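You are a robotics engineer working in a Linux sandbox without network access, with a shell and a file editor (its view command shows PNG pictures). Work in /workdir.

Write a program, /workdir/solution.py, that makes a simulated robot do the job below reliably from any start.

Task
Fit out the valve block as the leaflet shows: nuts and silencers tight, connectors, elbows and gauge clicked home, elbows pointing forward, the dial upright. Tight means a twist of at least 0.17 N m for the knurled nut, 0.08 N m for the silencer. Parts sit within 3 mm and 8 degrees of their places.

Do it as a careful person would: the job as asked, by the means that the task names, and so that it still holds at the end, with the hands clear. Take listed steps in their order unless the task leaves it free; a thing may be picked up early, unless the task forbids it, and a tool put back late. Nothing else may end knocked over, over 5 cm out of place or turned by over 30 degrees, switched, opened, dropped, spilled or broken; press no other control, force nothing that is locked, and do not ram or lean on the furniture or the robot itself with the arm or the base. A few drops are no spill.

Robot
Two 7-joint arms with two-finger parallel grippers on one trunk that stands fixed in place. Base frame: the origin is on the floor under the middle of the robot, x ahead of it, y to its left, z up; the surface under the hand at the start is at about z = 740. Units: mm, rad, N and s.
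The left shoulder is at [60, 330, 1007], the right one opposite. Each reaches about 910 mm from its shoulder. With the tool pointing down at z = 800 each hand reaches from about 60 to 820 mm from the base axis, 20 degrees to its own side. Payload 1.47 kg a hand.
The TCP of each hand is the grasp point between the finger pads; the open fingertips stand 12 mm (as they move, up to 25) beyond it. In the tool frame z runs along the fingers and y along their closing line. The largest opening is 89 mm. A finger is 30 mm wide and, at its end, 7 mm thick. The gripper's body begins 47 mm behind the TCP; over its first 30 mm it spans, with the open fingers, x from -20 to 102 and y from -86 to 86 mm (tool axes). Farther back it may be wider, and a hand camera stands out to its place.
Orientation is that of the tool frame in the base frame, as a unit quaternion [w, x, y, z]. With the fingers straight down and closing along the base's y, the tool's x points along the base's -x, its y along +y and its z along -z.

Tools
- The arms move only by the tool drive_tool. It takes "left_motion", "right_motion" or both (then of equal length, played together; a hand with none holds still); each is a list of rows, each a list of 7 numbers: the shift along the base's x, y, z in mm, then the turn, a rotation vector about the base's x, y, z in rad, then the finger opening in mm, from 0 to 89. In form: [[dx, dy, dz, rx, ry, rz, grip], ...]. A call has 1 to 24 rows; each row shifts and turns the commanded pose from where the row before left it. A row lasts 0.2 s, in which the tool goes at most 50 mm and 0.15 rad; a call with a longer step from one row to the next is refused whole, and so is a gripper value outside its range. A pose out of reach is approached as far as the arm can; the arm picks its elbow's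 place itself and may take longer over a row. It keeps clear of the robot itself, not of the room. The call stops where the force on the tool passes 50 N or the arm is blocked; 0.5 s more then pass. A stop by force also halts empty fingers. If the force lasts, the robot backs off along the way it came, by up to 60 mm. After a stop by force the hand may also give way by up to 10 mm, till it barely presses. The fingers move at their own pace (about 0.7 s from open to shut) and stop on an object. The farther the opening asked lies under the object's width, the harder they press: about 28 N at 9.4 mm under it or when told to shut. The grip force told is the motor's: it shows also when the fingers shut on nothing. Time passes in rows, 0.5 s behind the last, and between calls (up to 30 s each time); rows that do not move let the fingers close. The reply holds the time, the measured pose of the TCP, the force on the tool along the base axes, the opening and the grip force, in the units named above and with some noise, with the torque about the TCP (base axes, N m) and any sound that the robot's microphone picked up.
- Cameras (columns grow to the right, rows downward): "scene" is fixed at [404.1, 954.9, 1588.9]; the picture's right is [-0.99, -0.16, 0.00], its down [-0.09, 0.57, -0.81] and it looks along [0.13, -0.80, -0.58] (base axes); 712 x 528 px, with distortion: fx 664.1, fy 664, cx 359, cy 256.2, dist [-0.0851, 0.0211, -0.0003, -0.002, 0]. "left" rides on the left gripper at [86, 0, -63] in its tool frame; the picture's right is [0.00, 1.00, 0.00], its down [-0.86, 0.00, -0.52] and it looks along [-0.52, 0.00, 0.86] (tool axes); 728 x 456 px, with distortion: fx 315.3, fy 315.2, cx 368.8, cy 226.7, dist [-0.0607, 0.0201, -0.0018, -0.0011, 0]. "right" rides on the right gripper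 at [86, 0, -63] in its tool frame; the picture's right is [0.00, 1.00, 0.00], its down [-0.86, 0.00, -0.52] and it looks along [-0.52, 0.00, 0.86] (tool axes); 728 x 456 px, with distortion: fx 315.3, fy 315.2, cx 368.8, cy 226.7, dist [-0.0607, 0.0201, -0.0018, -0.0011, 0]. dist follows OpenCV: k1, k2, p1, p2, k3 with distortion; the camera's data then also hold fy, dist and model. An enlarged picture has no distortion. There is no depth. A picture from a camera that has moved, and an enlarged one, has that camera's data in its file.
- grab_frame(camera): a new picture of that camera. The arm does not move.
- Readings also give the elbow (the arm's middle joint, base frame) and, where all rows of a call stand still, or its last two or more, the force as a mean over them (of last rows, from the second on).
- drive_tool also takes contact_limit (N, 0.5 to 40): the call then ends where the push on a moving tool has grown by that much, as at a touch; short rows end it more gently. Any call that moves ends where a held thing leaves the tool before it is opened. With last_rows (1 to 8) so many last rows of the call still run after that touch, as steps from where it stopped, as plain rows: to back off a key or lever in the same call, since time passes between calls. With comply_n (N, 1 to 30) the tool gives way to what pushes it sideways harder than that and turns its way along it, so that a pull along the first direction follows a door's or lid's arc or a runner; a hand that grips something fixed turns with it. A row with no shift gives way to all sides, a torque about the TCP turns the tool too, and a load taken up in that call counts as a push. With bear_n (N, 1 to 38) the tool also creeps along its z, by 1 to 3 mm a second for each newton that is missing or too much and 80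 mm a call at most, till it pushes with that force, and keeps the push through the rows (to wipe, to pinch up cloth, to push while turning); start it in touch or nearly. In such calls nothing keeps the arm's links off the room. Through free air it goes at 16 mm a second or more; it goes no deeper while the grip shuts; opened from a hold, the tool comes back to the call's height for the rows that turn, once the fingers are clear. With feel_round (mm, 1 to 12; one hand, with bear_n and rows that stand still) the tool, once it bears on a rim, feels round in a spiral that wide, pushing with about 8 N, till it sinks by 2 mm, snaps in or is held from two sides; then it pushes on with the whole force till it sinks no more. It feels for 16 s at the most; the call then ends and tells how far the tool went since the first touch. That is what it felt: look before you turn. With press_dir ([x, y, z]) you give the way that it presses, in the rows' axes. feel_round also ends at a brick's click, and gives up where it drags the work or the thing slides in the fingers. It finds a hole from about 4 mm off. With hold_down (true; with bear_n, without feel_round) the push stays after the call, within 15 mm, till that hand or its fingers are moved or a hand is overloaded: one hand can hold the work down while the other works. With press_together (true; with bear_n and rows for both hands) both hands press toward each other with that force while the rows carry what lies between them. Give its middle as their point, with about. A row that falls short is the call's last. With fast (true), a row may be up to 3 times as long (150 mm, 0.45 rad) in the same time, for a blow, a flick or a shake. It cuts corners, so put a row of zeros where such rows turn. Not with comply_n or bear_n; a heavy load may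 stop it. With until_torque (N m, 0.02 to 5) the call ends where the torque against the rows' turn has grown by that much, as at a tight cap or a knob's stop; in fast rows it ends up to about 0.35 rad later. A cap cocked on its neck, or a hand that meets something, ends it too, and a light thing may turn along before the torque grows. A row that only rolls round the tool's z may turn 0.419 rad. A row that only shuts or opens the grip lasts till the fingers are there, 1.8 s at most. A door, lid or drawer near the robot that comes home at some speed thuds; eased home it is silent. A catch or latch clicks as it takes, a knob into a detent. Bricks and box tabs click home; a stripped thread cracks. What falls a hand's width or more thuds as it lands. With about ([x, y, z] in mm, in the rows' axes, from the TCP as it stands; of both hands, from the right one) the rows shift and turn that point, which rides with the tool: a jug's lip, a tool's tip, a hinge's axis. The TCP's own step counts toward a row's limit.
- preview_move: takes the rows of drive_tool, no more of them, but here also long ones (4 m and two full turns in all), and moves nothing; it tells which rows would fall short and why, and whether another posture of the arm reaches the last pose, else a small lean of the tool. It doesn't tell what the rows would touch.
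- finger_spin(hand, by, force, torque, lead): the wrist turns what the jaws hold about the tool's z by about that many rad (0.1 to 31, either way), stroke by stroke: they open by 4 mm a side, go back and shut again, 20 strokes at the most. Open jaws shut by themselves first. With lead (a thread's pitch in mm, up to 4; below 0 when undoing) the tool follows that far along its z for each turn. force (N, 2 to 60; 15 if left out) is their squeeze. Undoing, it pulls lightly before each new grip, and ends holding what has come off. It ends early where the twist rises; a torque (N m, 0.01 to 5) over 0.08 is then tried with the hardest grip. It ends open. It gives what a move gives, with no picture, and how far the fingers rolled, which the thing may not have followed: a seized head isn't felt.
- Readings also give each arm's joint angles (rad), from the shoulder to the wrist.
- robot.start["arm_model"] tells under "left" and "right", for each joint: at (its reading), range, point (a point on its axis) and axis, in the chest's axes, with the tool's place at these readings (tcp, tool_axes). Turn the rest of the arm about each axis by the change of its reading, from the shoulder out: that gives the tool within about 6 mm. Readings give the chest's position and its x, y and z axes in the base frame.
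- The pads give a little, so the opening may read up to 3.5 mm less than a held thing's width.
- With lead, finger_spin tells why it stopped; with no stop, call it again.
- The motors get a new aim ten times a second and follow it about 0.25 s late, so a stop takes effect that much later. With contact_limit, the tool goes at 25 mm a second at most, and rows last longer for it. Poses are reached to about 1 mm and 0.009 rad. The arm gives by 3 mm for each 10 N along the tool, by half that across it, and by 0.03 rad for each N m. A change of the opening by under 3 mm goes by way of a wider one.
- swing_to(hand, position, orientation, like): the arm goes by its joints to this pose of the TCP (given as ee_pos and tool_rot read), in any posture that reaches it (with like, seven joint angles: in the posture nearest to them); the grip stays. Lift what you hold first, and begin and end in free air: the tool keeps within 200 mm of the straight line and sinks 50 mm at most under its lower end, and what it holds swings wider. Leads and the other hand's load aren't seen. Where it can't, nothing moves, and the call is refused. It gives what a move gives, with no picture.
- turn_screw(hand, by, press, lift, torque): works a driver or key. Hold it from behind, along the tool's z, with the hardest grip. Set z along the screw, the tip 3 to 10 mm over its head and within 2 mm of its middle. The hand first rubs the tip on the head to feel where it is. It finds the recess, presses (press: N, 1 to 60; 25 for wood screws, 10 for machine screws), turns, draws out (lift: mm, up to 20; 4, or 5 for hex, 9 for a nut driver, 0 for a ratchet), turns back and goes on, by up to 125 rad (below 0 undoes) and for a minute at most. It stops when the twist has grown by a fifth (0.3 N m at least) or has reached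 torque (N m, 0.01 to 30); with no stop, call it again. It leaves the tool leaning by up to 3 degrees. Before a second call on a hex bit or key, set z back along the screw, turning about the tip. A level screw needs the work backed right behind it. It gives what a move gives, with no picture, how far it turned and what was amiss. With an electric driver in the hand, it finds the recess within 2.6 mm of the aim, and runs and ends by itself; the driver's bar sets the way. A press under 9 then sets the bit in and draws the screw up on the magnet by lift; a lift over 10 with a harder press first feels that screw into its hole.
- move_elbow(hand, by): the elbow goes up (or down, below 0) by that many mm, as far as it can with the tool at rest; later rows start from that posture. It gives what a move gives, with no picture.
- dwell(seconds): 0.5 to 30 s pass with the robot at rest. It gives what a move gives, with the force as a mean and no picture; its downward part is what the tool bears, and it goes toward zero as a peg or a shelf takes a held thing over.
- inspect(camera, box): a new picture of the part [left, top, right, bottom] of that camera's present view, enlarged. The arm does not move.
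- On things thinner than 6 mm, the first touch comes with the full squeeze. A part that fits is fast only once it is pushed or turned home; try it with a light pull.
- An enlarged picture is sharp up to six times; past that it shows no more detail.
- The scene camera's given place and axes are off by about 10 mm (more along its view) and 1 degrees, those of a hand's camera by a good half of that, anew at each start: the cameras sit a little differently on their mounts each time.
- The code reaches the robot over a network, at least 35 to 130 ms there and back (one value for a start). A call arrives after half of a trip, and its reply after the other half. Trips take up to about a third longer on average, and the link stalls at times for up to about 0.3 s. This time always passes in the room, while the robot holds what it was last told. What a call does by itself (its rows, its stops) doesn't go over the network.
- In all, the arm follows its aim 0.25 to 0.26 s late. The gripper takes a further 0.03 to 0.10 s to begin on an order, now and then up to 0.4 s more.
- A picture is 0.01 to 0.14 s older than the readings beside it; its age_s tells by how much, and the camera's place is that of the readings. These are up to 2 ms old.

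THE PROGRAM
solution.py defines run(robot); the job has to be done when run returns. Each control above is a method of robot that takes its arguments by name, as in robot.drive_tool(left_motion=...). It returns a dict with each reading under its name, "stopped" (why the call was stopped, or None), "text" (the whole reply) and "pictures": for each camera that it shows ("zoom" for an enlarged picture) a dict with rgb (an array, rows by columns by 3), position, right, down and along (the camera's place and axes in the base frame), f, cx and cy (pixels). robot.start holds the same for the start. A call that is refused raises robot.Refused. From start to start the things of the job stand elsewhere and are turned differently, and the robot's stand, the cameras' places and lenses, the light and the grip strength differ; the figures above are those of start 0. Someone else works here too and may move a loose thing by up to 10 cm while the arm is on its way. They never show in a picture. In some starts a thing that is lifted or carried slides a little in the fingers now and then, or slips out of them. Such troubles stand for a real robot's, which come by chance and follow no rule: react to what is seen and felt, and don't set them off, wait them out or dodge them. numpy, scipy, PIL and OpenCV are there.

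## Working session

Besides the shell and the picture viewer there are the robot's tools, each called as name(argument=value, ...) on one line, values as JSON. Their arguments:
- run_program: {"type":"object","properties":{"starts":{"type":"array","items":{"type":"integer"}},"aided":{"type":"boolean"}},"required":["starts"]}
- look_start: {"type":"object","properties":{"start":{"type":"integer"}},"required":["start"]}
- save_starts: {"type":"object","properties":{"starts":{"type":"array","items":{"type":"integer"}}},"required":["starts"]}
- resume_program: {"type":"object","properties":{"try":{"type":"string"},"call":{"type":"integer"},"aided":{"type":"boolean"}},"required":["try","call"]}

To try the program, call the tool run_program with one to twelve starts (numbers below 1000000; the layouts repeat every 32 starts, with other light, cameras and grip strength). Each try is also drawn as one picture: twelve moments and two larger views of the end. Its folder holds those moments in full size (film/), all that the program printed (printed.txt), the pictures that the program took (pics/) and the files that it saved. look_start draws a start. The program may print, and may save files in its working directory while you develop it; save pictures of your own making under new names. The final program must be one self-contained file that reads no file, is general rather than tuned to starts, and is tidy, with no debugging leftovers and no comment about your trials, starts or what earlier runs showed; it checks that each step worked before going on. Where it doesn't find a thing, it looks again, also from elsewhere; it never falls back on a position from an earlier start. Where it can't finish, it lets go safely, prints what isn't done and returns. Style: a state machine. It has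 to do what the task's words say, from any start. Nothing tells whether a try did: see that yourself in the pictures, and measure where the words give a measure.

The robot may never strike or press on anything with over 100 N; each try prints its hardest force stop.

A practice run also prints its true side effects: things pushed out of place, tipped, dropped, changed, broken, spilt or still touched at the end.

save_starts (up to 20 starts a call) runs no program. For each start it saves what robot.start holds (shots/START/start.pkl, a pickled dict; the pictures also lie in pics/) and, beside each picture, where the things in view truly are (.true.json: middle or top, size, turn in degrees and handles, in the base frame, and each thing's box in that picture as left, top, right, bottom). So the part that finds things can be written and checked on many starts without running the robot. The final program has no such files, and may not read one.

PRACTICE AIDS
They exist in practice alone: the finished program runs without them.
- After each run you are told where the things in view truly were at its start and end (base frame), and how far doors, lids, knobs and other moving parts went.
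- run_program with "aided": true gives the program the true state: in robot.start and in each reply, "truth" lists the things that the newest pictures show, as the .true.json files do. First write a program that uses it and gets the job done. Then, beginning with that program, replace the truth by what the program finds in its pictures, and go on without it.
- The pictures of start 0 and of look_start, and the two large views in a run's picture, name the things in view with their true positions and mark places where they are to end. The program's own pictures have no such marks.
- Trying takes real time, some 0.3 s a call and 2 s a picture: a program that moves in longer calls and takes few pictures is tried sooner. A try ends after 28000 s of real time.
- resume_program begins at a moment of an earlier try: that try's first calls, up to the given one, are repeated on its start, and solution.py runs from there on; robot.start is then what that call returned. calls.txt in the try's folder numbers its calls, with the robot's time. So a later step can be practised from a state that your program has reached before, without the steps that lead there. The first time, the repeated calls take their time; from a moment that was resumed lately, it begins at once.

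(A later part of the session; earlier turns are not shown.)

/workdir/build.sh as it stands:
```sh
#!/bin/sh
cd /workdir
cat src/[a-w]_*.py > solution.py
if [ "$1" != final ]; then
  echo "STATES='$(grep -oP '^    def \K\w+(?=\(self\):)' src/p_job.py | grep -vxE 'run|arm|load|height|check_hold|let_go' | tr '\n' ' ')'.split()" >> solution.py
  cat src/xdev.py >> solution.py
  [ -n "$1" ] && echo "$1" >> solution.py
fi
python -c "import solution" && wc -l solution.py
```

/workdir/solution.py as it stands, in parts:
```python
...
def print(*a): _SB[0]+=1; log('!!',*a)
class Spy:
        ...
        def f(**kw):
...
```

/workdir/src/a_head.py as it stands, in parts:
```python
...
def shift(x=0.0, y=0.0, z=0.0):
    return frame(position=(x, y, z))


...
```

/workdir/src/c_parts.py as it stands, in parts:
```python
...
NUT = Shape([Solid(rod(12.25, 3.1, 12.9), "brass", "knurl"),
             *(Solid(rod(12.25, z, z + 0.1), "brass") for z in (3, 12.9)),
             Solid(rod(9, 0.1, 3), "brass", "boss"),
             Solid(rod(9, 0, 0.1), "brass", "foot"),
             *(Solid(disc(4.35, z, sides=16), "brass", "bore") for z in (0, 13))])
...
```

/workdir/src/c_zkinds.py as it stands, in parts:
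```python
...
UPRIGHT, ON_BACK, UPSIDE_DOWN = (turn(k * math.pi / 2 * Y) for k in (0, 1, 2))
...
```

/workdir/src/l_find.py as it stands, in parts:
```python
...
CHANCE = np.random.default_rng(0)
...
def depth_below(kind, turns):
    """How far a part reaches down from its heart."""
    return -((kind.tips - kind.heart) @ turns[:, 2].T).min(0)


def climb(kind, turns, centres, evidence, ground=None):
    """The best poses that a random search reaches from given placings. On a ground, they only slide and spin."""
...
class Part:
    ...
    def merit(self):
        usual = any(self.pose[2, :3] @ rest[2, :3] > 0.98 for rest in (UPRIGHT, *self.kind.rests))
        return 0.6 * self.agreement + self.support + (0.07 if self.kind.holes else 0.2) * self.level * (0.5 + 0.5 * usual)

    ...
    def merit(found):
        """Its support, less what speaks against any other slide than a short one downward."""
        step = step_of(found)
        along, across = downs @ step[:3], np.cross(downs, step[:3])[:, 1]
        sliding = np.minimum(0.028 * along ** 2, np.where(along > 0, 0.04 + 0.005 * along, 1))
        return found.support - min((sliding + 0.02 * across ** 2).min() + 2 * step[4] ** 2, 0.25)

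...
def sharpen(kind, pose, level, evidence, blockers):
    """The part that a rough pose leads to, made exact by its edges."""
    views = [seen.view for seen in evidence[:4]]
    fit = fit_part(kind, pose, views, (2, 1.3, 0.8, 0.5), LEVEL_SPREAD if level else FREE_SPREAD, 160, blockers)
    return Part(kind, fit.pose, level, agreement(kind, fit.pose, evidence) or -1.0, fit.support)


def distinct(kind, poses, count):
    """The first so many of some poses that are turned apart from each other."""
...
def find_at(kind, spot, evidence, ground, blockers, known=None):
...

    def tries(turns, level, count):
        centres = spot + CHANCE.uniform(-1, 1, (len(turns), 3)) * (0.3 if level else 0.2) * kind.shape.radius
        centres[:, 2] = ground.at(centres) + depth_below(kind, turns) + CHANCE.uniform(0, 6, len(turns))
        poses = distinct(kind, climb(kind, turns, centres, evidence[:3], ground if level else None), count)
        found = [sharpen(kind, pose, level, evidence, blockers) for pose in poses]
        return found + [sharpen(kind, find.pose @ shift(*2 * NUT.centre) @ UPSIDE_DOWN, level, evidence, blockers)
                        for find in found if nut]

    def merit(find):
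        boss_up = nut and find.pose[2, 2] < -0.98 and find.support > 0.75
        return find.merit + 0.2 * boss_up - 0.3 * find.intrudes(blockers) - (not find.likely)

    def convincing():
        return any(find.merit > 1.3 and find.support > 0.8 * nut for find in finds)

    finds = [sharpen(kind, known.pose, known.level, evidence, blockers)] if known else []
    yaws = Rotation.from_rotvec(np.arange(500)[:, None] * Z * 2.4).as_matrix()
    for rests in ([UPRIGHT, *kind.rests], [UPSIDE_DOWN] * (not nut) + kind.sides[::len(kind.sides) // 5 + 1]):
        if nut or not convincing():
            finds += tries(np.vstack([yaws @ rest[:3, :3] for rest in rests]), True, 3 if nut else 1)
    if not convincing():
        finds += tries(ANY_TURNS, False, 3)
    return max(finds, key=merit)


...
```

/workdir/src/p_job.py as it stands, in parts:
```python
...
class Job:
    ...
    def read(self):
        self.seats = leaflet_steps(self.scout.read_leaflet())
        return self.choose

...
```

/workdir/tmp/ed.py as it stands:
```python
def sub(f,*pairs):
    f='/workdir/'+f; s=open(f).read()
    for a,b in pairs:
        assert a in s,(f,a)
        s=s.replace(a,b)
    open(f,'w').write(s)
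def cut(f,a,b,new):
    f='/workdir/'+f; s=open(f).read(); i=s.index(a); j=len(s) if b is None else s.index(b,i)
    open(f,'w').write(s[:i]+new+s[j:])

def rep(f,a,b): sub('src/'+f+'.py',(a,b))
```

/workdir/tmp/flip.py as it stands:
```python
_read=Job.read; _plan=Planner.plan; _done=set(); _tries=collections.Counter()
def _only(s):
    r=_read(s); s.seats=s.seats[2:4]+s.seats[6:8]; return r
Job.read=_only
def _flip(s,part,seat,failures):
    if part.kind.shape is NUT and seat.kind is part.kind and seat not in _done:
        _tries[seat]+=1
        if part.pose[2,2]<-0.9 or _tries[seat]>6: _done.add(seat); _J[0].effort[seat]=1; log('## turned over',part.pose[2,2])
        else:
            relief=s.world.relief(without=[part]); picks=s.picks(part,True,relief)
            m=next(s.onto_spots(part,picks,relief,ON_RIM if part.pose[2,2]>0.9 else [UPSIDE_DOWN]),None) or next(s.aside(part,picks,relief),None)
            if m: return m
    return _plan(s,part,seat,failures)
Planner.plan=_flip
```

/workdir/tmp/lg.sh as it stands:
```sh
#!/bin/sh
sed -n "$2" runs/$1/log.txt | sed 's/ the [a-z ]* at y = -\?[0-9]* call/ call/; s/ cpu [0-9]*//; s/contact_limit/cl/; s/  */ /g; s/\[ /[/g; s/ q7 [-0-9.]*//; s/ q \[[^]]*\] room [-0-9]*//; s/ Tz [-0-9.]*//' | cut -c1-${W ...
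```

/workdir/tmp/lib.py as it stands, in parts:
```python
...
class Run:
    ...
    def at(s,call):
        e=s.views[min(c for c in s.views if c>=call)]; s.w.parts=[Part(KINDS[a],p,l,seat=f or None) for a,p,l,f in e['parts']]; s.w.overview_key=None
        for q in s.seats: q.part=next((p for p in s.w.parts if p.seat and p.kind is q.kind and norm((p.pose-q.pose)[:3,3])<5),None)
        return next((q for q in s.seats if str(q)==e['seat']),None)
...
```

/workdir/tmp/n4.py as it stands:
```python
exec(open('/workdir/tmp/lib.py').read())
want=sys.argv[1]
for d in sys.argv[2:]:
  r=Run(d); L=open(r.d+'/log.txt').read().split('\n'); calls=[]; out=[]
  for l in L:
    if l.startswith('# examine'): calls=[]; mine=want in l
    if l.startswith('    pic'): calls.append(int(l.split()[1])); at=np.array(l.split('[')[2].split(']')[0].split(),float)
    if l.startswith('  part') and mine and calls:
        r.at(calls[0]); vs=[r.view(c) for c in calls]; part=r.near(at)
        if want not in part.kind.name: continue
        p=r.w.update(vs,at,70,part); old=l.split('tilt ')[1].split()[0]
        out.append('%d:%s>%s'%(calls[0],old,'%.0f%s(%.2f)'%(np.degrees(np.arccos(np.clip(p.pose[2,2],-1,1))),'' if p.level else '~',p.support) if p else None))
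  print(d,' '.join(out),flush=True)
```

```bash
cd /workdir; cat > /tmp/e1.py <<'E'
exec(open('/workdir/tmp/ed.py').read())
cut('src/l_find.py','    def tries(turns','    def merit(find)','''    def exact(poses, level):
        found = [sharpen(kind, pose, level, evidence, blockers) for pose in poses]
        return found + [sharpen(kind, find.pose @ shift(*2 * NUT.centre) @ UPSIDE_DOWN, level, evidence, blockers)
                        for find in found if nut]

    def tries(turns, level, count):
        centres = spot + CHANCE.uniform(-1, 1, (len(turns), 3)) * (0.3 if level else 0.2) * kind.shape.radius
        centres[:, 2] = ground.at(centres) + depth_below(kind, turns) + CHANCE.uniform(0, 6, len(turns))
        return exact(distinct(kind, climb(kind, turns, centres, evidence[:3], ground if level else None), count), level)

''')
rep('l_find','''    finds = [sharpen(kind, known.pose, known.level, evidence, blockers)] if known else []
''','''    finds = exact([known.pose], known.level) if known else []
''')
E
python3 /tmp/e1.py; python3 tmp/n4.py nut 026_start42;  ./build.sh "$(cat tmp/flip.py)"; cat src/m_pilot.py src/k_arm.py
```

```text
026_start42 331:0>0(0.98) 371:0>0(0.94) 404:0>0(0.95) 444:0>0(0.97) 462:0>0(0.91) 479:91>90~(0.91) 494:0>0(0.97) 529:180>180(0.94) 545:180>180(0.88) 558:177>180(0.92) 571:180>180(0.90) 586:0>180(0.93) 635:0>179~(0.92) 675:1>178~(0.87) 714:1>179~(0.90) 754:1>179~(0.91) 792:1>179~(0.89) 831:2>177~(0.77)
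2704 solution.py
# ---------------------------------------------------------------------------- getting around

TRAVEL_Z = BENCH_Z + 165
SWIVELS = (0.0, 0.35, -0.35, 0.7)
HAND_BALLS = np.array([(0, 0, -20, 65), (0, 0, -120, 60), (85, 0, -80, 35)])


def viewing_poses(target, distances):
    """Poses of the tool, from all sides, at which its camera has a point in view."""
    poses = []
    for yaw, lean in itertools.product(np.arange(12) * math.pi / 6 - 0.15, (0, 0.27, 0.54)):
        tool = turn(yaw * Z) @ turn(lean * Y) @ DOWN
        camera = tool @ CAMERA_IN_TOOL
        for below, distance in itertools.product((-0.25, 0, 0.25), distances):
            line = camera[:3, :3] @ (0, math.sin(below), math.cos(below))
            poses.append(shift(*(target - distance * line - camera[:3, 3])) @ tool)
    return np.array(poses)


def leant(arm, pose, angle):
    """A pose of the tool, with the wrist leant toward the shoulder."""
    return nudge(pose, np.r_[0, 0, 0, angle * unit(np.cross(Z, arm.chain.shoulder - pose[:3, 3]))], pose[:3, 3])


def robot_balls(arm, joints):
    """Centres and radii of balls that cover an arm and its hand, for many postures."""
    centres = np.hstack([arm.chain.balls(joints), spread_out(arm.chain.tool_poses(joints), HAND_BALLS[:, :3])])
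    return centres, np.concatenate([ARM_BALLS[:, 4], HAND_BALLS[:, 3]])


class Pilot:
    """Takes the arms from place to place without touching anything. One works while the other is parked."""

    def __init__(self, robot, world):
        self.world = world
        self.arms = [Arm(robot, "right"), Arm(robot, "left")]

    def other(self, arm):
        return self.arms[arm is self.arms[0]]

    @staticmethod
    def parking_pose(arm):
        return shift(*(arm.chain.shoulder + (210, 20 + 50 * arm.side, 75))) @ turn(0.8 * arm.side * Z) @ DOWN

    def parked(self):
        return {arm: arm.chain.solve(self.parking_pose(arm)[None])[0] for arm in self.arms}

    def arm_room(self, arm, joints):
        """How far the arm stays from the wall, the leaflet, what is on the bench, its camera and the parked arm."""
        centres, radii = robot_balls(arm, joints)
        links, sizes = centres[:, :-3], radii[:-3]
        room = np.minimum(distance_to(self.world.tall(), links), links[..., 2] + 8 - self.world.overview().at(links, 48))
        own = norm(links[:, :12] - centres[:, -1:]) - sizes[:12] - radii[-1]
        others, other_sizes = robot_balls(self.other(arm), self.parked[self.other(arm)])
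        apart = norm(np.float32(centres[:, 8:, None]) - np.float32(others)) - radii[8:, None] - other_sizes - 10
        return np.min([(room - sizes).min(1), own.min(1), apart.min((1, 2))], 0)

    def postures(self, arm, poses):
        """Postures for poses of the tool, and which of them the arm can take clear of the room."""
        joints, found = np.zeros((len(poses), 7)), np.zeros(len(poses), bool)
        open_cases = np.flatnonzero(norm(poses[:, :3, 3] - 290 * poses[:, :3, 2] - arm.chain.shoulder) < 760)
        for swivel in SWIVELS:
            if len(open_cases):
                joints[open_cases], reached = arm.chain.solve(poses[open_cases], swivel)
                found[open_cases] = reached & (self.arm_room(arm, joints[open_cases]) > 14)
                open_cases = open_cases[reached & ~found[open_cases]]
        return joints, found

    def free_air(self, poses, opening, load=None):
        """How much room the hand and the points of its load have to spare, at each of some poses."""
        points = hand_points(round(opening))
        points = spread_out(poses, points if load is None else np.vstack([points, load]))
        return np.minimum(points[..., 2] - self.world.overview().at(points, 12) - 12,
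                          distance_to(self.world.tall(), points) - 6).min(1)

    def way_is_free(self, arm, start, end, load):
        """Whether a move by the joints has room to spare, or at least loses none that it began with."""
        joints = np.linspace(start, end, int(np.abs(end - start).max() / 0.04) + 3)
        room = np.minimum(self.arm_room(arm, joints) - 8, self.free_air(arm.chain.tool_poses(joints), arm.opening, load))
        return room[1:].min() > min(0, room[0] - 1) and room[-1] > 0

    def within_reach(self, arm, pose):
        """A pose, leant as little as the length of the arm needs."""
        poses = np.array([leant(arm, pose, lean) for lean in (0, 0.012, 0.025, 0.05)])
        return poses[self.postures(arm, poses)[1].argmax()]

    def above(self, arm, pose, heights, load=None):
        """A pose in free air over another, as (pose, joints), or None. It leans where the arm is too short."""
        off_wall = unit(pose[:3, 3] * (-1, -1, 0))
        poses = np.array([shift(*(height * Z + away * off_wall)) @ leant(arm, pose, lean)
                          for lean in (0, 0.06, 0.13, 0.22, 0.33) for height in heights for away in (0, 10)])
        poses = poses[self.free_air(poses, arm.opening, load) > 2]
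        joints, found = self.postures(arm, poses)
        return (poses[found][0], joints[found][0]) if found.any() else None

    def route(self, arm, pose, joints, load):
        """The stops of a free way to a pose, or None."""
        hubs = np.array([shift(*(arm.chain.shoulder + (x, y * arm.side, z))) @ turn(1.57 * arm.side * k * Z) @ DOWN
                         for x, y, z in ((330, -10, 10), (340, -100, -30)) for k in (1, 2, 3)])
        up, down = (self.above(arm, end, [max(TRAVEL_Z - end[2, 3], 40)], load) for end in (arm.pose, pose))
        higher = raised(arm.pose, 60)
        (same_posture,), (reached,) = arm.chain.solve(higher[None], start=arm.joints)
        stops = [stop for stop in ((arm.pose, arm.joints), reached and (higher, same_posture), up,
                                   *zip(hubs, self.postures(arm, hubs)[0]), down, (pose, joints)) if stop]
        ways = {0: []}
        for _ in range(4):
            for start, end in itertools.product(list(ways), range(len(stops) - 1, 0, -1)):
                if end not in ways and self.way_is_free(arm, stops[start][1], stops[end][1], load):
                    ways[end] = ways[start] + [stops[end]]
                    if end == len(stops) - 1:
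                        return ways[end]
        return None

    def travel(self, arm, pose, load=None):
        """Brings the tool from free air to a pose in free air."""
        self.park(self.other(arm))
        self.follow_route(arm, pose, load)

    def follow_route(self, arm, pose, load=None):
        joints, found = self.postures(arm, pose[None])
        stops = self.route(arm, pose, joints[0], load) if found[0] else None
        if stops is None:
            raise Setback(f"no free way for the {arm.hand} arm")
        for stop in stops:
            arm.swing(*stop)

    def come_over(self, arm, pose, load=None):
        """Brings the tool to the lowest place in free air over a pose."""
        stop = self.above(arm, pose, np.arange(20, 200, 12), load)
        if not stop:
            raise Setback(f"the {arm.hand} arm has no room there")
        self.travel(arm, stop[0], load)

    def lift(self, arm, load=None):
        """Goes straight up from among the things."""
        rise = self.world.headroom(arm.pose, arm.opening, load)
        if rise and arm.drive(raised(arm.aim, rise), 6, contact_limit=15) and arm.opening > 2.5:
            raise Setback(f"the {arm.hand} hand is caught")

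    def leave(self, arm, load=None):
        """Goes up from among the things, and on into free air."""
        if self.free_air(arm.pose[None], arm.opening, load)[0] < 0:
            self.lift(arm, load)
            stop = self.above(arm, arm.pose, np.arange(5, 200, 12), load)
            if stop:
                self.go_straight(arm, stop[0])

    def get_free(self, arm):
        """Leaves the things, and feels its way on, up and toward the block, while no free way is known."""
        self.leave(arm)
        for _ in range(3):
            if not self.route(arm, self.parking_pose(arm), self.parked[arm][0], None):
                arm.drive(shift(*(40 * Z - 20 * unit(arm.pose[:3, 3] * (1, 1, 0)))) @ arm.pose, 5, contact_limit=8)

    def low_ways(self, arm, pose, ends, load):
        """Ways to a pose that keep close over the things, those first from which a load would fall least."""
        relief, opening, middle = self.world.relief(), round(arm.opening), load.mean(0)
        points = np.vstack([load, pad_points(opening)[::2], body_points(opening)])
        start, end = apply(arm.aim, middle), apply(pose, middle)
        length = norm((end - start)[:2])
        shares = np.linspace(0, 1, int(max(length / 10, np.abs(ends[1] - ends[0]).max() / 0.08)) + 2)[:, None]
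        ways = []
        for (begin, finish), bulge in itertools.product(((0, 1), (0.35, 1), (0, 0.65)), (0, 0.15, -0.15, 0.35, -0.35, None)):
            poses = arm.chain.tool_poses(ends[0] + (ends[1] - ends[0]) * np.clip((shares - begin) / (finish - begin), 0, 1))
            track = (poses[:, :3, 3] + poses[:, :3, :3] @ middle if bulge is None else
                     start + shares * (end - start) + np.sin(math.pi * shares) * bulge * np.cross(Z, end - start))
            poses[:, :3, 3] = track * (1, 1, 0) - poses[:, :3, :3] @ middle
            places = spread_out(poses, points)
            needed = (relief.at(places, 7.5) - places[..., 2]).max(1) + 10
            heights = (needed - np.maximum(np.abs(shares - shares.T) - shares[1], 0) * (length + 50)).max(1)
            poses[:, 2, 3] += heights
            falls = heights + places[:, :len(load), 2].min(1) - BENCH_Z
            near_edge = np.clip((-180 - track[:, 0]) / 30, 0, 9)
            if falls.max() < 200:
                risk = ((falls + 15) * (1 + near_edge)).mean() * (norm(np.diff(track[:, :2], axis=0)).sum() + 20)
                ways.append((risk * (1 + 0.03 * (begin - finish)), poses))
        return [poses for _, poses in sorted(ways, key=lambda way: way[0])]

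    def low_way(self, arm, pose, load):
        """The best of the low ways that the arm can follow smoothly, or None."""
        ends, found = self.postures(arm, np.array([arm.aim, pose]))
        for poses in self.low_ways(arm, pose, ends, load) if found.all() else ():
            joints, fine = self.postures(arm, poses[::2])
            if fine.all() and np.abs(np.diff([ends[0], *joints, ends[1]], axis=0)).max() < 1.0:
                return [*poses, raised(pose, max(poses[-1, 2, 3] - pose[2, 3], 0))]
        return None

    def carry(self, arm, pose, load):
        """Takes a load to over a pose, slowly and low over the bench where the arm has room for that."""
        poses = self.low_way(arm, pose, load)
        if not poses:
            self.leave(arm, load)
            self.come_over(arm, pose, load)
        elif stopped := arm.drive(poses, 16):
            raise Setback(f"the {arm.hand} arm was {stopped}")

    def park(self, arm):
        if norm((arm.aim - self.parking_pose(arm))[:3, 3]) > 10:
            self.follow_route(arm, self.parking_pose(arm))

    def go_straight(self, arm, pose):
        """A short move. It is made by the joints, which is more exact, where the hand then keeps to the straight line."""
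        for (joints,), (found,) in (self.postures(arm, pose[None]), arm.chain.solve(pose[None], start=arm.joints)):
            start, middle, end = spread_out(arm.chain.tool_poses(np.linspace(arm.joints, joints, 3)), HAND_BALLS[::2, :3])
            if found and norm(middle - (start + end) / 2).max() < 2.5 and np.abs(joints - arm.joints).max() < 1:
                arm.swing(pose, joints)
                return
        if stopped := arm.drive(pose, 5, contact_limit=10):
            raise Setback(f"the {arm.hand} arm was {stopped}")

    def glide(self, arm, pose, within=9.0):
        """A short move, repeated until the tool stands within a tolerance."""
        self.go_straight(arm, pose)
        for share in (0.0, 0.7, 0.7):
            if norm((arm.pose - pose)[:2, 3]) > within:
                self.go_straight(arm, shift(*share * (arm.aim - arm.pose)[:3, 3]) @ pose)
        if norm((arm.pose - pose)[:3, 3]) > 6:
            arm.aim = arm.pose
            raise Setback(f"the {arm.hand} arm does not reach")
        arm.aim = pose

    def look(self, arm, target, span, distances, cost):
        """A picture of a point from the reachable place that costs least. None if there is none."""
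        if arm.grip < WIDEST:
            arm.set_grip(WIDEST)
        poses = viewing_poses(target, distances)
        poses = poses[np.argsort(cost(poses @ CAMERA_IN_TOOL))[:150]]
        poses = poses[self.free_air(poses, arm.opening) > 2]
        joints, found = self.postures(arm, poses)
        costs = cost(poses @ CAMERA_IN_TOOL) + 0.1 * norm(joints - arm.joints)
        for k in sorted(np.flatnonzero(found), key=costs.__getitem__)[:3]:
            try:
                self.travel(arm, poses[k])
            except Setback:
                continue
            return arm.picture(target, span)
        return None


# ---------------------------------------------------------------------------------- the arms

MIDDLE_OF_REACH = (570, -140)       # the search for the block begins round this point of the base frame


class Setback(Exception):
    """A step did not work out, and the state machine has to take stock."""


class Arm:
    """One arm: what it last reported, what it was last told, and its plain moves."""

    def __init__(self, robot, hand):
        self.robot, self.hand = robot, hand
        self.side = 1 if hand == "left" else -1
        self.lens, self.tint = robot.start["pictures"][hand], None
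        self.heard, self.grip = "", WIDEST
        self.note(robot.start)
        self.camera = inverse(self.reading) @ camera_pose(self.lens)
        self.set_stand(inverse(shift(*MIDDLE_OF_REACH, BLOCK_OVER_FLOOR)), HERE)

    def set_stand(self, base, mount, drift=(0, 0, 0)):
        """Sets the robot's base frame, how the camera sits against its given pose, and how the tool's readings are off."""
        self.base, self.mount, self.origin = base, mount, base @ shift(*drift)
        self.aim, start = self.pose, self.robot.start
        chest = frame(np.array(start["chest axes"]).T, start["chest position"])
        self.chain = Chain(start["arm_model"][self.hand], base @ chest, self.side)

    @property
    def pose(self):
        return self.origin @ self.reading

    def note(self, reply):
        """Takes in a reply. Gives why the call was stopped, or None."""
        w, x, y, z = reply[self.hand + "_tool_rot"]
        self.reading = frame(Rotation.from_quat([x, y, z, w]).as_matrix(), reply[self.hand + "_ee_pos"])
        self.joints = np.array(reply[self.hand + "_joint angles"])
        self.opening = reply[self.hand + "_width"]
        text = reply.get("text", "")
        self.heard += " ".join(re.findall(r"heard: .*", text))
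        return reply.get("stopped") or ("held short of its aim" if "out of reach" in text else None)

    def rows(self, steps, **options):
        """Plays rows of a shift and a turn, with the grip as last set. Gives why they were stopped, or None."""
        for done in range(0, len(steps), 24):
            batch = np.array(steps[done:done + 24])
            motion = np.c_[(batch.reshape(-1, 3) @ self.base[:3, :3]).reshape(-1, 6), np.full(len(batch), self.grip)]
            stopped = self.note(self.robot.drive_tool(**{self.hand + "_motion": motion.tolist()}, **options))
            for step in batch:
                self.aim = nudge(self.aim, step, self.aim[:3, 3])
            if stopped or "bear_n" in options:
                self.aim = self.pose
            if stopped:
                return stopped
        return None

    def rest(self, count, **options):
        return self.rows(np.zeros((count, 6)), **options)

    def bearing(self, force):
        """The options with which rows bear straight down."""
        return {"bear_n": force, "press_dir": (-Z @ self.base[:3, :3]).tolist()}

        self.grip = min(opening, WIDEST)
        return self.rest(1)

    def drive(self, poses, stride, **options):
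        """Goes straight to a pose, or from pose to pose, in rows no longer than stride."""
        steps, stops = [], [self.aim, *np.reshape(poses, (-1, 4, 4))]
        for start, end in zip(stops, stops[1:]):
            way = np.concatenate([end[:3, 3] - start[:3, 3], turn_of(end @ inverse(start))])
            count = int(max(norm(way[:3]) / stride, norm(way[3:]) / 0.145)) + 1
            steps += [way / count] * count
        return self.rows(steps, **options)

    def spin(self, angle, torque):
        """Screws on what stands between the fingers. Gives the robot's report."""
        reply = self.robot.finger_spin(hand=self.hand, by=angle, force=15, torque=torque, lead=1.0)
        self.note(reply)
        self.aim, self.grip = self.pose, self.opening
        return reply["text"]

    def swing(self, pose, joints, splits=2):
        """Goes to a pose by the joints; by halves, and at last in rows, where the robot refuses."""
        told = inverse(self.origin) @ pose
        x, y, z, w = Rotation.from_matrix(told[:3, :3]).as_quat().tolist()
        try:
            stopped = self.note(self.robot.swing_to(hand=self.hand, position=told[:3, 3].tolist(),
                                                    orientation=[w, x, y, z], like=joints.tolist()))
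        except self.robot.Refused:
            if splits and np.abs(joints - self.joints).max() > 0.3:
                middle = (self.joints + joints) / 2
                self.swing(self.chain.tool_poses(middle[None])[0], middle, splits - 1)
                self.swing(pose, joints, splits - 1)
                return
            stopped = self.drive(pose, 5, contact_limit=10)
        self.aim = self.pose if stopped else pose
        if stopped:
            raise Setback(f"the {self.hand} arm was {stopped}")

    def roll_to(self, angle):
        """Rolls the hand about its own axis, till the last joint stands at an angle."""
        sense = self.chain.roll_sense
        self.swing(self.aim @ turn((angle - sense * self.joints[6]) * Z), np.r_[self.joints[:6], sense * angle])

    def picture(self, target, span):
        """An enlarged picture, about span mm high, round a point."""
        size = np.array(self.lens["rgb"].shape[1::-1])
        seen = apply(inverse(self.pose @ self.camera @ self.mount), target)
        half = size * np.clip(span * self.lens["f"] / seen[2] / size[1], 1 / 6, 1) / 2
        middle = np.clip(seen[:2] / seen[2] * self.lens["f"] + (self.lens["cx"], self.lens["cy"]), half, size - half)
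        reply = self.robot.inspect(camera=self.hand, box=[*(middle - half).tolist(), *(middle + half).tolist()])
        return View(reply["pictures"]["zoom"], self)

    def first_picture(self):
        """The start picture, rid of its distortion."""
        f, cx, cy = (self.lens[key] for key in ("f", "cx", "cy"))
        matrix = np.array([[f, 0, cx], [0, f, cy], [0, 0, 1]], float)
        rgb = cv2.undistort(self.lens["rgb"], matrix, np.array(self.lens.get("dist", np.zeros(5)), float))
        return View({**self.lens, "rgb": rgb}, self)
```

run_program(starts=[2,9])

```text
start 2: the program ran to its end; ended at 876 s after 345 calls; force stops 0; side effects: none; picture: runs/029_start2/film.png
truly, at the start (base frame, mm): solenoid coil middle [451.0, 294.0, 757.0], turned -52.0 degrees; solenoid coil middle [575.0, 15.0, 757.0], turned 61.0 degrees; solenoid coil middle [681.0, 168.0, 757.0], turned 9.0 degrees; solenoid coil middle [250.0, 138.0, 757.0], turned -65.0 degrees; knurled nut middle [595.0, -290.0, 746.0], turned -83.0 degrees; coil connector middle [571.0, -332.0, 754.0], turned 82.0 degrees; blue elbow middle [243.0, -100.0, 747.0], turned 54.0 degrees; knurled nut middle [397.0, -74.0, 746.0], turned -56.0 degrees; coil connector middle [485.0, -363.0, 758.0], turned -96.0 degrees; red elbow middle [560.0, -87.0, 747.0], turned -22.0 degrees; knurled nut middle [386.0, -142.0, 746.0], turned 108.0 degrees; coil connector middle [353.0, -339.0, 758.0], turned -23.0 degrees; blue elbow middle [386.0, 150.0, 751.0], turned -61.0 degrees; knurled nut middle [242.0, -190.0, 746.0], turned 125.0 degrees; coil connector middle [543.0, -151.0, 754.0], turned 85.0 degrees; red elbow middle [402.0, -456.0, 750.0], turned 76.0 degrees
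truly, at the end (base frame, mm): solenoid coil middle [484.0, -9.0, 787.0], turned -90.0 degrees; solenoid coil middle [575.0, 15.0, 757.0], turned 61.0 degrees; solenoid coil middle [485.0, -63.0, 787.0], turned -90.0 degrees; solenoid coil middle [250.0, 138.0, 757.0], turned -65.0 degrees; knurled nut middle [595.0, -290.0, 746.0], turned -83.0 degrees; coil connector middle [571.0, -332.0, 754.0], turned 82.0 degrees; blue elbow middle [243.0, -100.0, 747.0], turned 54.0 degrees; knurled nut middle [498.0, -9.0, 810.0], turned 43.0 degrees; coil connector middle [485.0, -363.0, 758.0], turned -96.0 degrees; red elbow middle [560.0, -87.0, 747.0], turned -22.0 degrees; knurled nut middle [498.0, -63.0, 810.0], turned 36.0 degrees; coil connector middle [353.0, -339.0, 758.0], turned -23.0 degrees; blue elbow middle [386.0, 150.0, 751.0], turned -61.0 degrees; knurled nut middle [242.0, -190.0, 746.0], turned 125.0 degrees; coil connector middle [543.0, -151.0, 754.0], turned 85.0 degrees; red elbow middle [402.0, -456.0, 750.0], turned 76.0 degrees
t 876 cpu 67 calls 345 effort {'nut81': 3, 'nut27': 3} left []

start 9: the program ran to its end; ended at 897 s after 371 calls; force stops 0; side effects: none; picture: runs/029_start9/film.png
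truly, at the start (base frame, mm): solenoid coil middle [338.0, -98.0, 757.0], turned -2.0 degrees; solenoid coil middle [341.0, 48.0, 757.0], turned -171.0 degrees; solenoid coil middle [568.0, 104.0, 761.0], turned -127.0 degrees; solenoid coil middle [712.0, 209.0, 757.0], turned 69.0 degrees; knurled nut middle [485.0, -293.0, 746.0], turned 35.0 degrees; coil connector middle [591.0, -434.0, 758.0], turned 127.0 degrees; blue elbow middle [501.0, 150.0, 753.0], turned 92.0 degrees; knurled nut middle [340.0, -397.0, 746.0], turned 169.0 degrees; coil connector middle [720.0, -448.0, 754.0], turned 138.0 degrees; red elbow middle [384.0, -355.0, 757.0], turned -2.0 degrees; knurled nut middle [639.0, -125.0, 746.0], turned -141.0 degrees; coil connector middle [465.0, -501.0, 754.0], turned 123.0 degrees; blue elbow middle [381.0, 138.0, 747.0], turned -75.0 degrees; knurled nut middle [420.0, -425.0, 750.0], turned -54.0 degrees; coil connector middle [528.0, -376.0, 758.0], turned -31.0 degrees; red elbow middle [483.0, -152.0, 747.0], turned -96.0 degrees
truly, at the end (base frame, mm): solenoid coil middle [338.0, -98.0, 757.0], turned -2.0 degrees; solenoid coil middle [584.0, -113.0, 787.0], turned -90.0 degrees; solenoid coil middle [568.0, 104.0, 761.0], turned -127.0 degrees; solenoid coil middle [585.0, -59.0, 787.0], turned -89.0 degrees; knurled nut middle [598.0, -113.0, 810.0], turned 175.0 degrees; coil connector middle [591.0, -434.0, 758.0], turned 127.0 degrees; blue elbow middle [501.0, 150.0, 753.0], turned 92.0 degrees; knurled nut middle [340.0, -397.0, 746.0], turned 169.0 degrees; coil connector middle [720.0, -448.0, 754.0], turned 138.0 degrees; red elbow middle [384.0, -355.0, 757.0], turned -2.0 degrees; knurled nut middle [598.0, -59.0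, 810.0], turned 176.0 degrees; coil connector middle [465.0, -501.0, 754.0], turned 123.0 degrees; blue elbow middle [381.0, 138.0, 747.0], turned -75.0 degrees; knurled nut middle [420.0, -425.0, 750.0], turned -54.0 degrees; coil connector middle [528.0, -376.0, 758.0], turned -31.0 degrees; red elbow middle [483.0, -152.0, 747.0], turned -96.0 degrees
t 897 cpu 69 calls 371 effort {'coil27': 4, 'nut81': 3} left []
```

```bash
cd /workdir; for s in 2 9; do echo == $s; W=175 tmp/lg.sh 029_start$s '1,$p' | sed -n '/^ part.*24.50/,$p' | grep "^ part\|^!!\|^##\|finge.*rose" | cut -c1-130| head -40; done; grep "^!!" runs/029_start9/log.txt
```

```text
== 2
 part [-72.69 16.02 -22.87] tilt 0 True 0.65 0.98 move left ground 24.50 (4.0, 6.0) lean [45. 45.] tool [-6.95 6.95 31.97] goal [-
 part [-151.66 17.04 2.96] tilt 89 False 0.83 0.94 move left ground 24.50 (6.0, 6.0) lean [61. 30.] tool [8.14 -14.1 -10.2 ] goal 
## turned over -1.00
 part [-149.11 -21.33 -3.5 ] tilt 180 True 0.76 0.92 move right ground 24.50 (6.0, 6.0) lean [45. 45.] tool [-8.51 4.92 -15.97] go
 part [-148.75 22.59 2.39] tilt 90 True 0.89 0.95 move right ground 24.50 (6.0, 6.0) lean [45. 45.] tool [11.95 -11.95 24.9 ] goal
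 part [-147.95 -23.32 -2.74] tilt 0 True 0.87 0.94 move right fit 24.50 (6.0, 6.0) lean [0. 0.] tool [0. 0. 27.9] goal [28. 81. 34
 217 finge r {'by': 12, 'torque': 0.25} t527 [28.1 80.9 62.1] F [0.4 0.7 -0.1] w 36.90 STOP the twist at the wrist rose to the tor
 part [-84.97 -51.89 -22.75] tilt 0 True 0.77 0.99 move right ground 24.50 (6.0, 6.0) lean [45. 45.] tool [-9.83 0. 31.97] goal [-
 part [-152.3 24.35 2.9 ] tilt 90 True 0.66 0.96 move left ground 24.50 (6.0, 6.0) lean [45. 45.] tool [-16.9 0. -8.9] goal [-149.
## turned over -1.00
 part [-149.96 -23.57 -3.56] tilt 180 True 0.74 0.91 move right ground 24.50 (6.0, 6.0) lean [45. 45.] tool [9.5 2.54 -15.97] goal
 part [-151.03 18.18 2.76] tilt 90 True 0.85 0.93 move right ground 24.50 (6.0, 6.0) lean [45. 45.] tool [-4.37 16.33 24.9 ] goal 
 part [-149.6 -23.55 -2.72] tilt 0 True 0.94 0.97 move right fit 24.50 (6.0, 6.0) lean [0. 0.] tool [0. 0. 27.9] goal [28. 27. 34.
 335 finge r {'by': 12, 'torque': 0.25} t862 [28.3 26.7 62.2] F [-0.5 0.2 0.7] w 36.10 STOP the twist at the wrist rose to the tor
== 9
 part [69.6 14.94 -22.75] tilt 0 True 0.67 0.94 move right ground 24.50 (6.0, 6.0) lean [0. 0.] tool [2.5 4.33 27.9 ] goal [-150.0
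 part [-150.98 21.95 -2.78] tilt 0 True 0.87 0.91 move left ground 24.50 (6.0, 6.0) lean [60. 30.] tool [4.06 15.17 28.61] goal [-
 part [-146.75 -24.28 2.06] tilt 90 True 0.66 0.87 move left ground 24.50 (6.0, 6.0) lean [60. 30.] tool [-8.14 -14.1 -10.2 ] goal
## turned over -1.00
 part [-148.59 23.4 -3.93] tilt 180 True 0.68 0.85 move left ground 24.50 (6.0, 6.0) lean [45. 45.] tool [9.83 -0. -15.97] goal [-
 part [-147.47 -25.32 2.46] tilt 90 True 0.69 0.91 move left ground 24.50 (6.0, 6.0) lean [45. 45.] tool [4.37 16.33 24.9 ] goal [
 part [-148.46 22.14 -2.78] tilt 0 True 0.86 0.94 move right fit 24.50 (6.0, 6.0) lean [0. 0.] tool [0. 0. 27.9] goal [28. 81. 34.
 248 finge r {'by': 12, 'torque': 0.25} t558 [27.6 81. 61.9] F [-0.8 -0.2 0.4] w 36.90 STOP the twist at the wrist rose to the tor
 part [-85.04 -153.29 -23.01] tilt 0 True 0.47 0.96 move right ground 24.50 (6.0, 6.0) lean [45. 45.] tool [6.95 6.95 31.97] goal 
!! the nut at y = 27: the right arm was stopped in row 1 (right hand): the held thing left the tool; the commanded pose is now the
 part [-102.22 -110.24 -22.7 ] tilt 0 True 0.78 0.92 move left ground 24.50 (2.5, 6.0) lean [45. 45.] tool [-2.54 -9.5 31.97] goal
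 part [-151.99 25.04 2.21] tilt 90 True 0.65 0.88 move left ground 24.50 (6.0, 6.0) lean [30. 60.] tool [-18.2 0. -8.28] goal [-14
## turned over -1.00
 part [-150.62 -21.92 -4.07] tilt 180 True 0.69 0.86 move right ground 24.50 (6.0, 6.0) lean [30. 60.] tool [0.85 3.18 -17.7 ] goa
 part [-138.3 -1.16 -2.71] tilt 0 True 0.88 0.95 move right fit 24.50 (6.0, 6.0) lean [0. 0.] tool [0. 0. 27.9] goal [28. 27. 34.]
 362 finge r {'by': 12, 'torque': 0.25} t883 [28.6 26.9 62.2] F [0. 0.6 -0.8] w 37.20 STOP the twist at the wrist rose to the torq
!! the coil at y = 27: the part does not lie as it did
!! the coil at y = 27: the part is not where it was
!! the nut at y = 27: the right arm was stopped in row 1 (right hand): the held thing left the tool; the commanded pose is now the measured one
```

```bash
cd /workdir; ./build.sh final; cat src/a_head.py src/c_models.py src/e_view.py; awk 'length>120{n++} length>130{m++} END{print n,m}' solution.py; python3 -m pyflakes solution.py 2>&1 | head; python3 - <<'E'
import ast,re
s=open('/workdir/solution.py').read(); t=ast.parse(s)
names=[n.name for n in ast.walk(t) if isinstance(n,(ast.FunctionDef,ast.ClassDef))]
for n in t.body:
    if isinstance(n,ast.Assign):
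        names+=[x.id for tg in n.targets for x in ast.walk(tg) if isinstance(x,ast.Name)]
    if isinstance(n,(ast.Import,ast.ImportFrom)): names+=[a.asname or a.name for a in n.names]
names+=[n.attr for n in ast.walk(t) if isinstance(n,ast.Attribute) and isinstance(n.ctx,ast.Store)]
print([n for n in set(names) if len(re.findall(r'\b'+n+r'\b',s))<2])
top=[n.name for n in t.body if isinstance(n,(ast.FunctionDef,ast.ClassDef))]+[x.id for n in t.body if isinstance(n,ast.Assign) for tg in n.targets for x in ast.walk(tg) if isinstance(x,ast.Name)]
print('dups',[n for n in set(top) if top.count(n)>1])
for c in [n for n in t.body if isinstance(n,ast.ClassDef)]:
    m=[f.name for f in c.body if isinstance(f,ast.FunctionDef)]; print(c.name,[n for n in set(m) if m.count(n)>1],end='; ')
E
```

```text
2627 solution.py
"""Fits out the valve block as its leaflet shows.

The hand cameras are calibrated on the block and the rack, the loose parts are found by fitting
solid models to the pictures, and a state machine brings them to the block one by one, in the
leaflet's order. Lengths are in mm, angles in rad, poses are 4 x 4 matrices in the block's frame.
"""
import collections
import copy
import functools
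import itertools
import math
import re
from dataclasses import dataclass

import cv2
import numpy as np
from scipy.optimize import least_squares
from scipy.spatial import ConvexHull
from scipy.spatial.transform import Rotation

cv2.setNumThreads(1)

X, Y, Z = np.eye(3)
HERE = np.eye(4)
DOWN = np.diag([-1.0, 1.0, -1.0, 1.0])      # the tool, fingers down and closing along y


# ------------------------------------------------------------------------------------ poses

def frame(rotation=None, position=(0, 0, 0)):
    pose = np.eye(4)
    if rotation is not None:
        pose[:3, :3] = rotation
    pose[:3, 3] = position
    return pose


def shift(x=0.0, y=0.0, z=0.0):
    return frame(position=(x, y, z))


def turn(vector):
    """The rotation about a rotation vector, as a pose."""
    return frame(cv2.Rodrigues(np.array(vector, float))[0])


def turn_of(pose):
    return Rotation.from_matrix(pose[..., :3, :3]).as_rotvec()


def inverse(pose):
    return frame(pose[:3, :3].T, -pose[:3, :3].T @ pose[:3, 3])


def apply(pose, points):
    return np.asarray(points) @ pose[:3, :3].T + pose[:3, 3]


def nudge(pose, step, centre):
    """The pose shifted by step[:3] and turned by step[3:] about a point."""
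    return shift(*(centre + step[:3])) @ turn(step[3:]) @ shift(*-centre) @ pose


def raised(pose, height):
    return shift(z=height) @ pose


def norm(vectors):
    return np.linalg.norm(vectors, axis=-1)


def unit(vectors):
    return vectors / np.maximum(norm(vectors), 1e-9)[..., None]


def align(start, end):
    """The least rotation that takes one direction to another."""
    axis = np.cross(start, end)
    if norm(axis) < 1e-6:
        axis = np.cross(start, X if abs(start[0]) < 0.9 else Y)
    return turn(unit(axis) * math.acos(np.clip(np.dot(start, end), -1, 1)))


def wrap(angle, period=2 * math.pi):
    return (angle + period / 2) % period - period / 2


def heading(vector):
    return math.atan2(vector[1], vector[0])


def sphere_points(count):
    k = np.arange(count) + 0.5
    height, around = 1 - 2 * k / count, k * math.pi * (3 - math.sqrt(5))
    radius = np.sqrt(1 - height ** 2)
    return np.stack([radius * np.cos(around), radius * np.sin(around), height], 1)


# ------------------------------------------------------------------------- the workplace
# The block's frame lies in the middle of its top face, x to the back and y to the left.

BENCH_Z, BLOCK_FRONT = -30.0, -50.0
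BLOCK_OVER_FLOOR = 770.0
RACK_X, RACK_TOP, HOLE_DEPTH = -150.0, -10.0, 14.2
STATIONS = (81.0, 27.0, -27.0, -81.0)
STEM_X, PORT_X, PORT_HEIGHT = 28.0, -36.0, 3.0
SILENCER_PORTS = ((28.0, 130.0), (28.0, -130.0))
GAUGE_PORT = (-28.0, 130.0)
RACK_HOLES = ((135, 5.3), (90, 3.7), (45, 3.7), (0, 3.7), (-45, 3.7), (-90, 5.3), (-145, 4.7))
RACK_SCREWS = [(RACK_X + x, y) for x in (-18, 18) for y in (-168, 153)]


def fixture_shape():
    """The valve block and the rack, which are both screwed to the bench."""
    rack = (RACK_X - 25, RACK_X + 25), (-175, 160)
    solids = [Solid(box((-50, 50), (-150, 150), (BENCH_Z, -0.1)), "metal", edged=False),
              Solid(box((-50, 50), (-150, 150), (-0.1, 0)), "metal", "top"),
              Solid(box(*rack, (BENCH_Z, RACK_TOP - 0.1)), "cream", edged=False),
              Solid(box(*rack, (RACK_TOP - 0.1, RACK_TOP)), "cream", "top"),
              Solid(rod(7.5, 0, PORT_HEIGHT, GAUGE_PORT, 16), "black"),
              Solid(rod(9.5, 0, 7, (-28, -130), 8), "busy", edged=False),
              Solid(rod(6, 0, 19, (-28, -130), 8), "busy", edged=False),
              Solid(box((-12, 12), (-170, 170), (BENCH_Z, -24)), "metal", edged=False)]
    for y in STATIONS:
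        solids += [Solid(rod(6.5, 0, PORT_HEIGHT, (PORT_X, y), 16), "black"),
                   Solid(rod(5, 0, 32, (STEM_X, y), 16), "metal", "stem"),
                   Solid(lathe([(4, 31), (4, 44), (3, 45)], (STEM_X, y), 12), "metal", "stem")]
    solids += [Solid(disc(5.15, 0, at, 16), "dark") for at in SILENCER_PORTS]
    solids += [Solid(disc(r, RACK_TOP, (RACK_X, y), 16), "dark") for y, r in RACK_HOLES]
    solids += [Solid(rod(2.7, RACK_TOP, RACK_TOP + 0.9, at, 12), "dark") for at in RACK_SCREWS]
    return Shape(solids)


FIXTURE = fixture_shape()
FIXTURE_MARKS = np.array([(PORT_X, y, 2) for y in STATIONS] + [(*GAUGE_PORT, 2)]
                         + [(*at, 0) for at in SILENCER_PORTS]
                         + [(RACK_X, y, RACK_TOP) for y, _ in RACK_HOLES]
                         + [(*at, RACK_TOP) for at in RACK_SCREWS])
BENCH = Shape([Solid(box((-273, 500), (-403, 800), (-60, BENCH_Z)), "bench")])
# The controller and the plugs of its leads.
BYSTANDERS = Shape([Solid(box((55, 145), (395, 750), (BENCH_Z, 35)), "busy")] + [
    Solid(box((x - 11, x + 11), (y, 750), (BENCH_Z, -16)), "busy")
    for x, y in ((1, 449), (-54, 474), (-107, 439), (-162, 479), (-215, 482))])
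# The wall, its light switch and the wiring chart.
ROOM = Shape([Solid(box((-900, 600), (-500, -417), (BENCH_Z, 900)), "busy"),
              Solid(box((-680, -560), (-420, -395), (340, 470)), "busy"),
              Solid(box((195, 400), (485, 900), (BENCH_Z, 270)), "busy")])

# The frames of the leaflet and the trays lie on the bench: under the page's lower edge, and in the middle.
PAGE = shift(z=4.5) @ turn(math.radians(30) * Y)
LEAFLET = Shape([Solid(apply(PAGE, box((0, 0.1), (-210, 210), (0, 297))), "busy", "page"),
                 Solid(np.vstack([apply(PAGE, box((0.1, 8), (-215, 215), (0, 300))),
                                  box((0.5, 175), (-215, 215), (0, 1))]), "busy", edged=False)])
ELBOWS_ON_PAGE = apply(PAGE, [(0, y, 31.5) for y in (-105.5, -124.7, -143.9, -163)])
TRAY_FLOOR, TRAY_RIM = 4.0, 10.0


def tray_shape(colour):
    rounded = np.vstack([rod(10, 0, TRAY_RIM, (x, y), 16) for x in (-110, 110) for y in (-57, 57)])
    solids = [Solid(rounded * (1, 1, TRAY_FLOOR / TRAY_RIM), colour)]
    for side in (-1, 1):
        solids += [Solid(rounded[side * rounded[:, 0] > 115], colour), Solid(rounded[side * rounded[:, 1] > 62], colour)]
    return Shape(solids)


TRAYS = {colour: tray_shape(colour) for colour in ("yellow", "navy")}


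# ----------------------------------------------------------------------------------- pictures

def camera_pose(picture):
    axes = np.stack([picture["right"], picture["down"], picture["along"]], 1)
    return frame(Rotation.from_matrix(axes).as_matrix(), picture["position"])


class View:
    """A picture without distortion, and the pose of the camera that took it."""

    def __init__(self, picture, arm):
        self.rgb = picture["rgb"]
        self.arm, self.opening, self.reading = arm, arm.opening, arm.reading
        self.focal = float(picture["f"])
        self.middle = np.array([picture["cx"], picture["cy"]], float)
        self.size = np.array(self.rgb.shape[1::-1])
        self.told = camera_pose(picture)
        self.settle()

    def settle(self):
        """Takes over what is known by now of the robot's stand and of the camera."""
        self.pose = self.arm.base @ self.told @ self.arm.mount
        self.tool = self.arm.origin @ self.reading
        self.tint = self.arm.tint
        self.clear = np.ones(self.rgb.shape[:2], np.uint8)
        for piece in finger_pieces(self.opening):
            grown = piece + 1.5 * np.sign(piece - piece.mean(0))
            seen = apply(inverse(self.pose) @ self.tool, grown)
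            seen[:, 2] = np.maximum(seen[:, 2], 15)
            outline = cv2.convexHull((seen[:, :2] / seen[:, 2:] * self.focal + self.middle).astype(np.int32))
            cv2.fillConvexPoly(self.clear, outline, 0)

    @property
    def eye(self):
        return self.pose[:3, 3]

    def project(self, points):
        seen = apply(inverse(self.pose), points)
        return seen[..., :2] / np.maximum(seen[..., 2:], 1.0) * self.focal + self.middle

    def rays(self, pixels):
        flat = (np.asarray(pixels, float) - self.middle) / self.focal
        return np.concatenate([flat, np.ones_like(flat[..., :1])], -1) @ self.pose[:3, :3].T

    def on_level(self, pixels, z):
        rays = self.rays(pixels)
        return self.eye + rays * ((z - self.eye[2]) / np.minimum(rays[..., 2:], -1e-3))

    def scale_at(self, point):
        """Pixels to the mm."""
        return self.focal / max((point - self.eye) @ self.pose[:3, 2], 1.0)

    def shows(self, pixels, margin=0, past_fingers=True):
        inside = ((pixels >= margin) & (pixels < self.size - 1 - margin)).all(-1)
        if past_fingers:
            u, v = np.moveaxis(np.clip(pixels, 0, self.size - 1).astype(int), -1, 0)
            inside &= self.clear[v, u] > 0
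        return inside

    def sample(self, image, points, outside=0):
        """An image of this view at a 2D array of points in space."""
        return cv2.remap(image, self.project(points).astype(np.float32), None, cv2.INTER_LINEAR,
                         borderValue=outside)


def level_grid(xs, ys, z):
    x, y = np.meshgrid(xs, ys, indexing="ij")
    return np.stack([x, y, np.full_like(x, z, dtype=float)], -1)


30 
python3.13: No module named pyflakes
['on_level', '__str__']
dups []
Solid []; Shape []; Hold []; Kind []; Seat []; View []; Evidence []; Fit []; Chain []; Relief []; Setback []; Arm []; Part []; World []; Pilot []; Grips []; Move []; Planner []; Scout []; Job []; 
```

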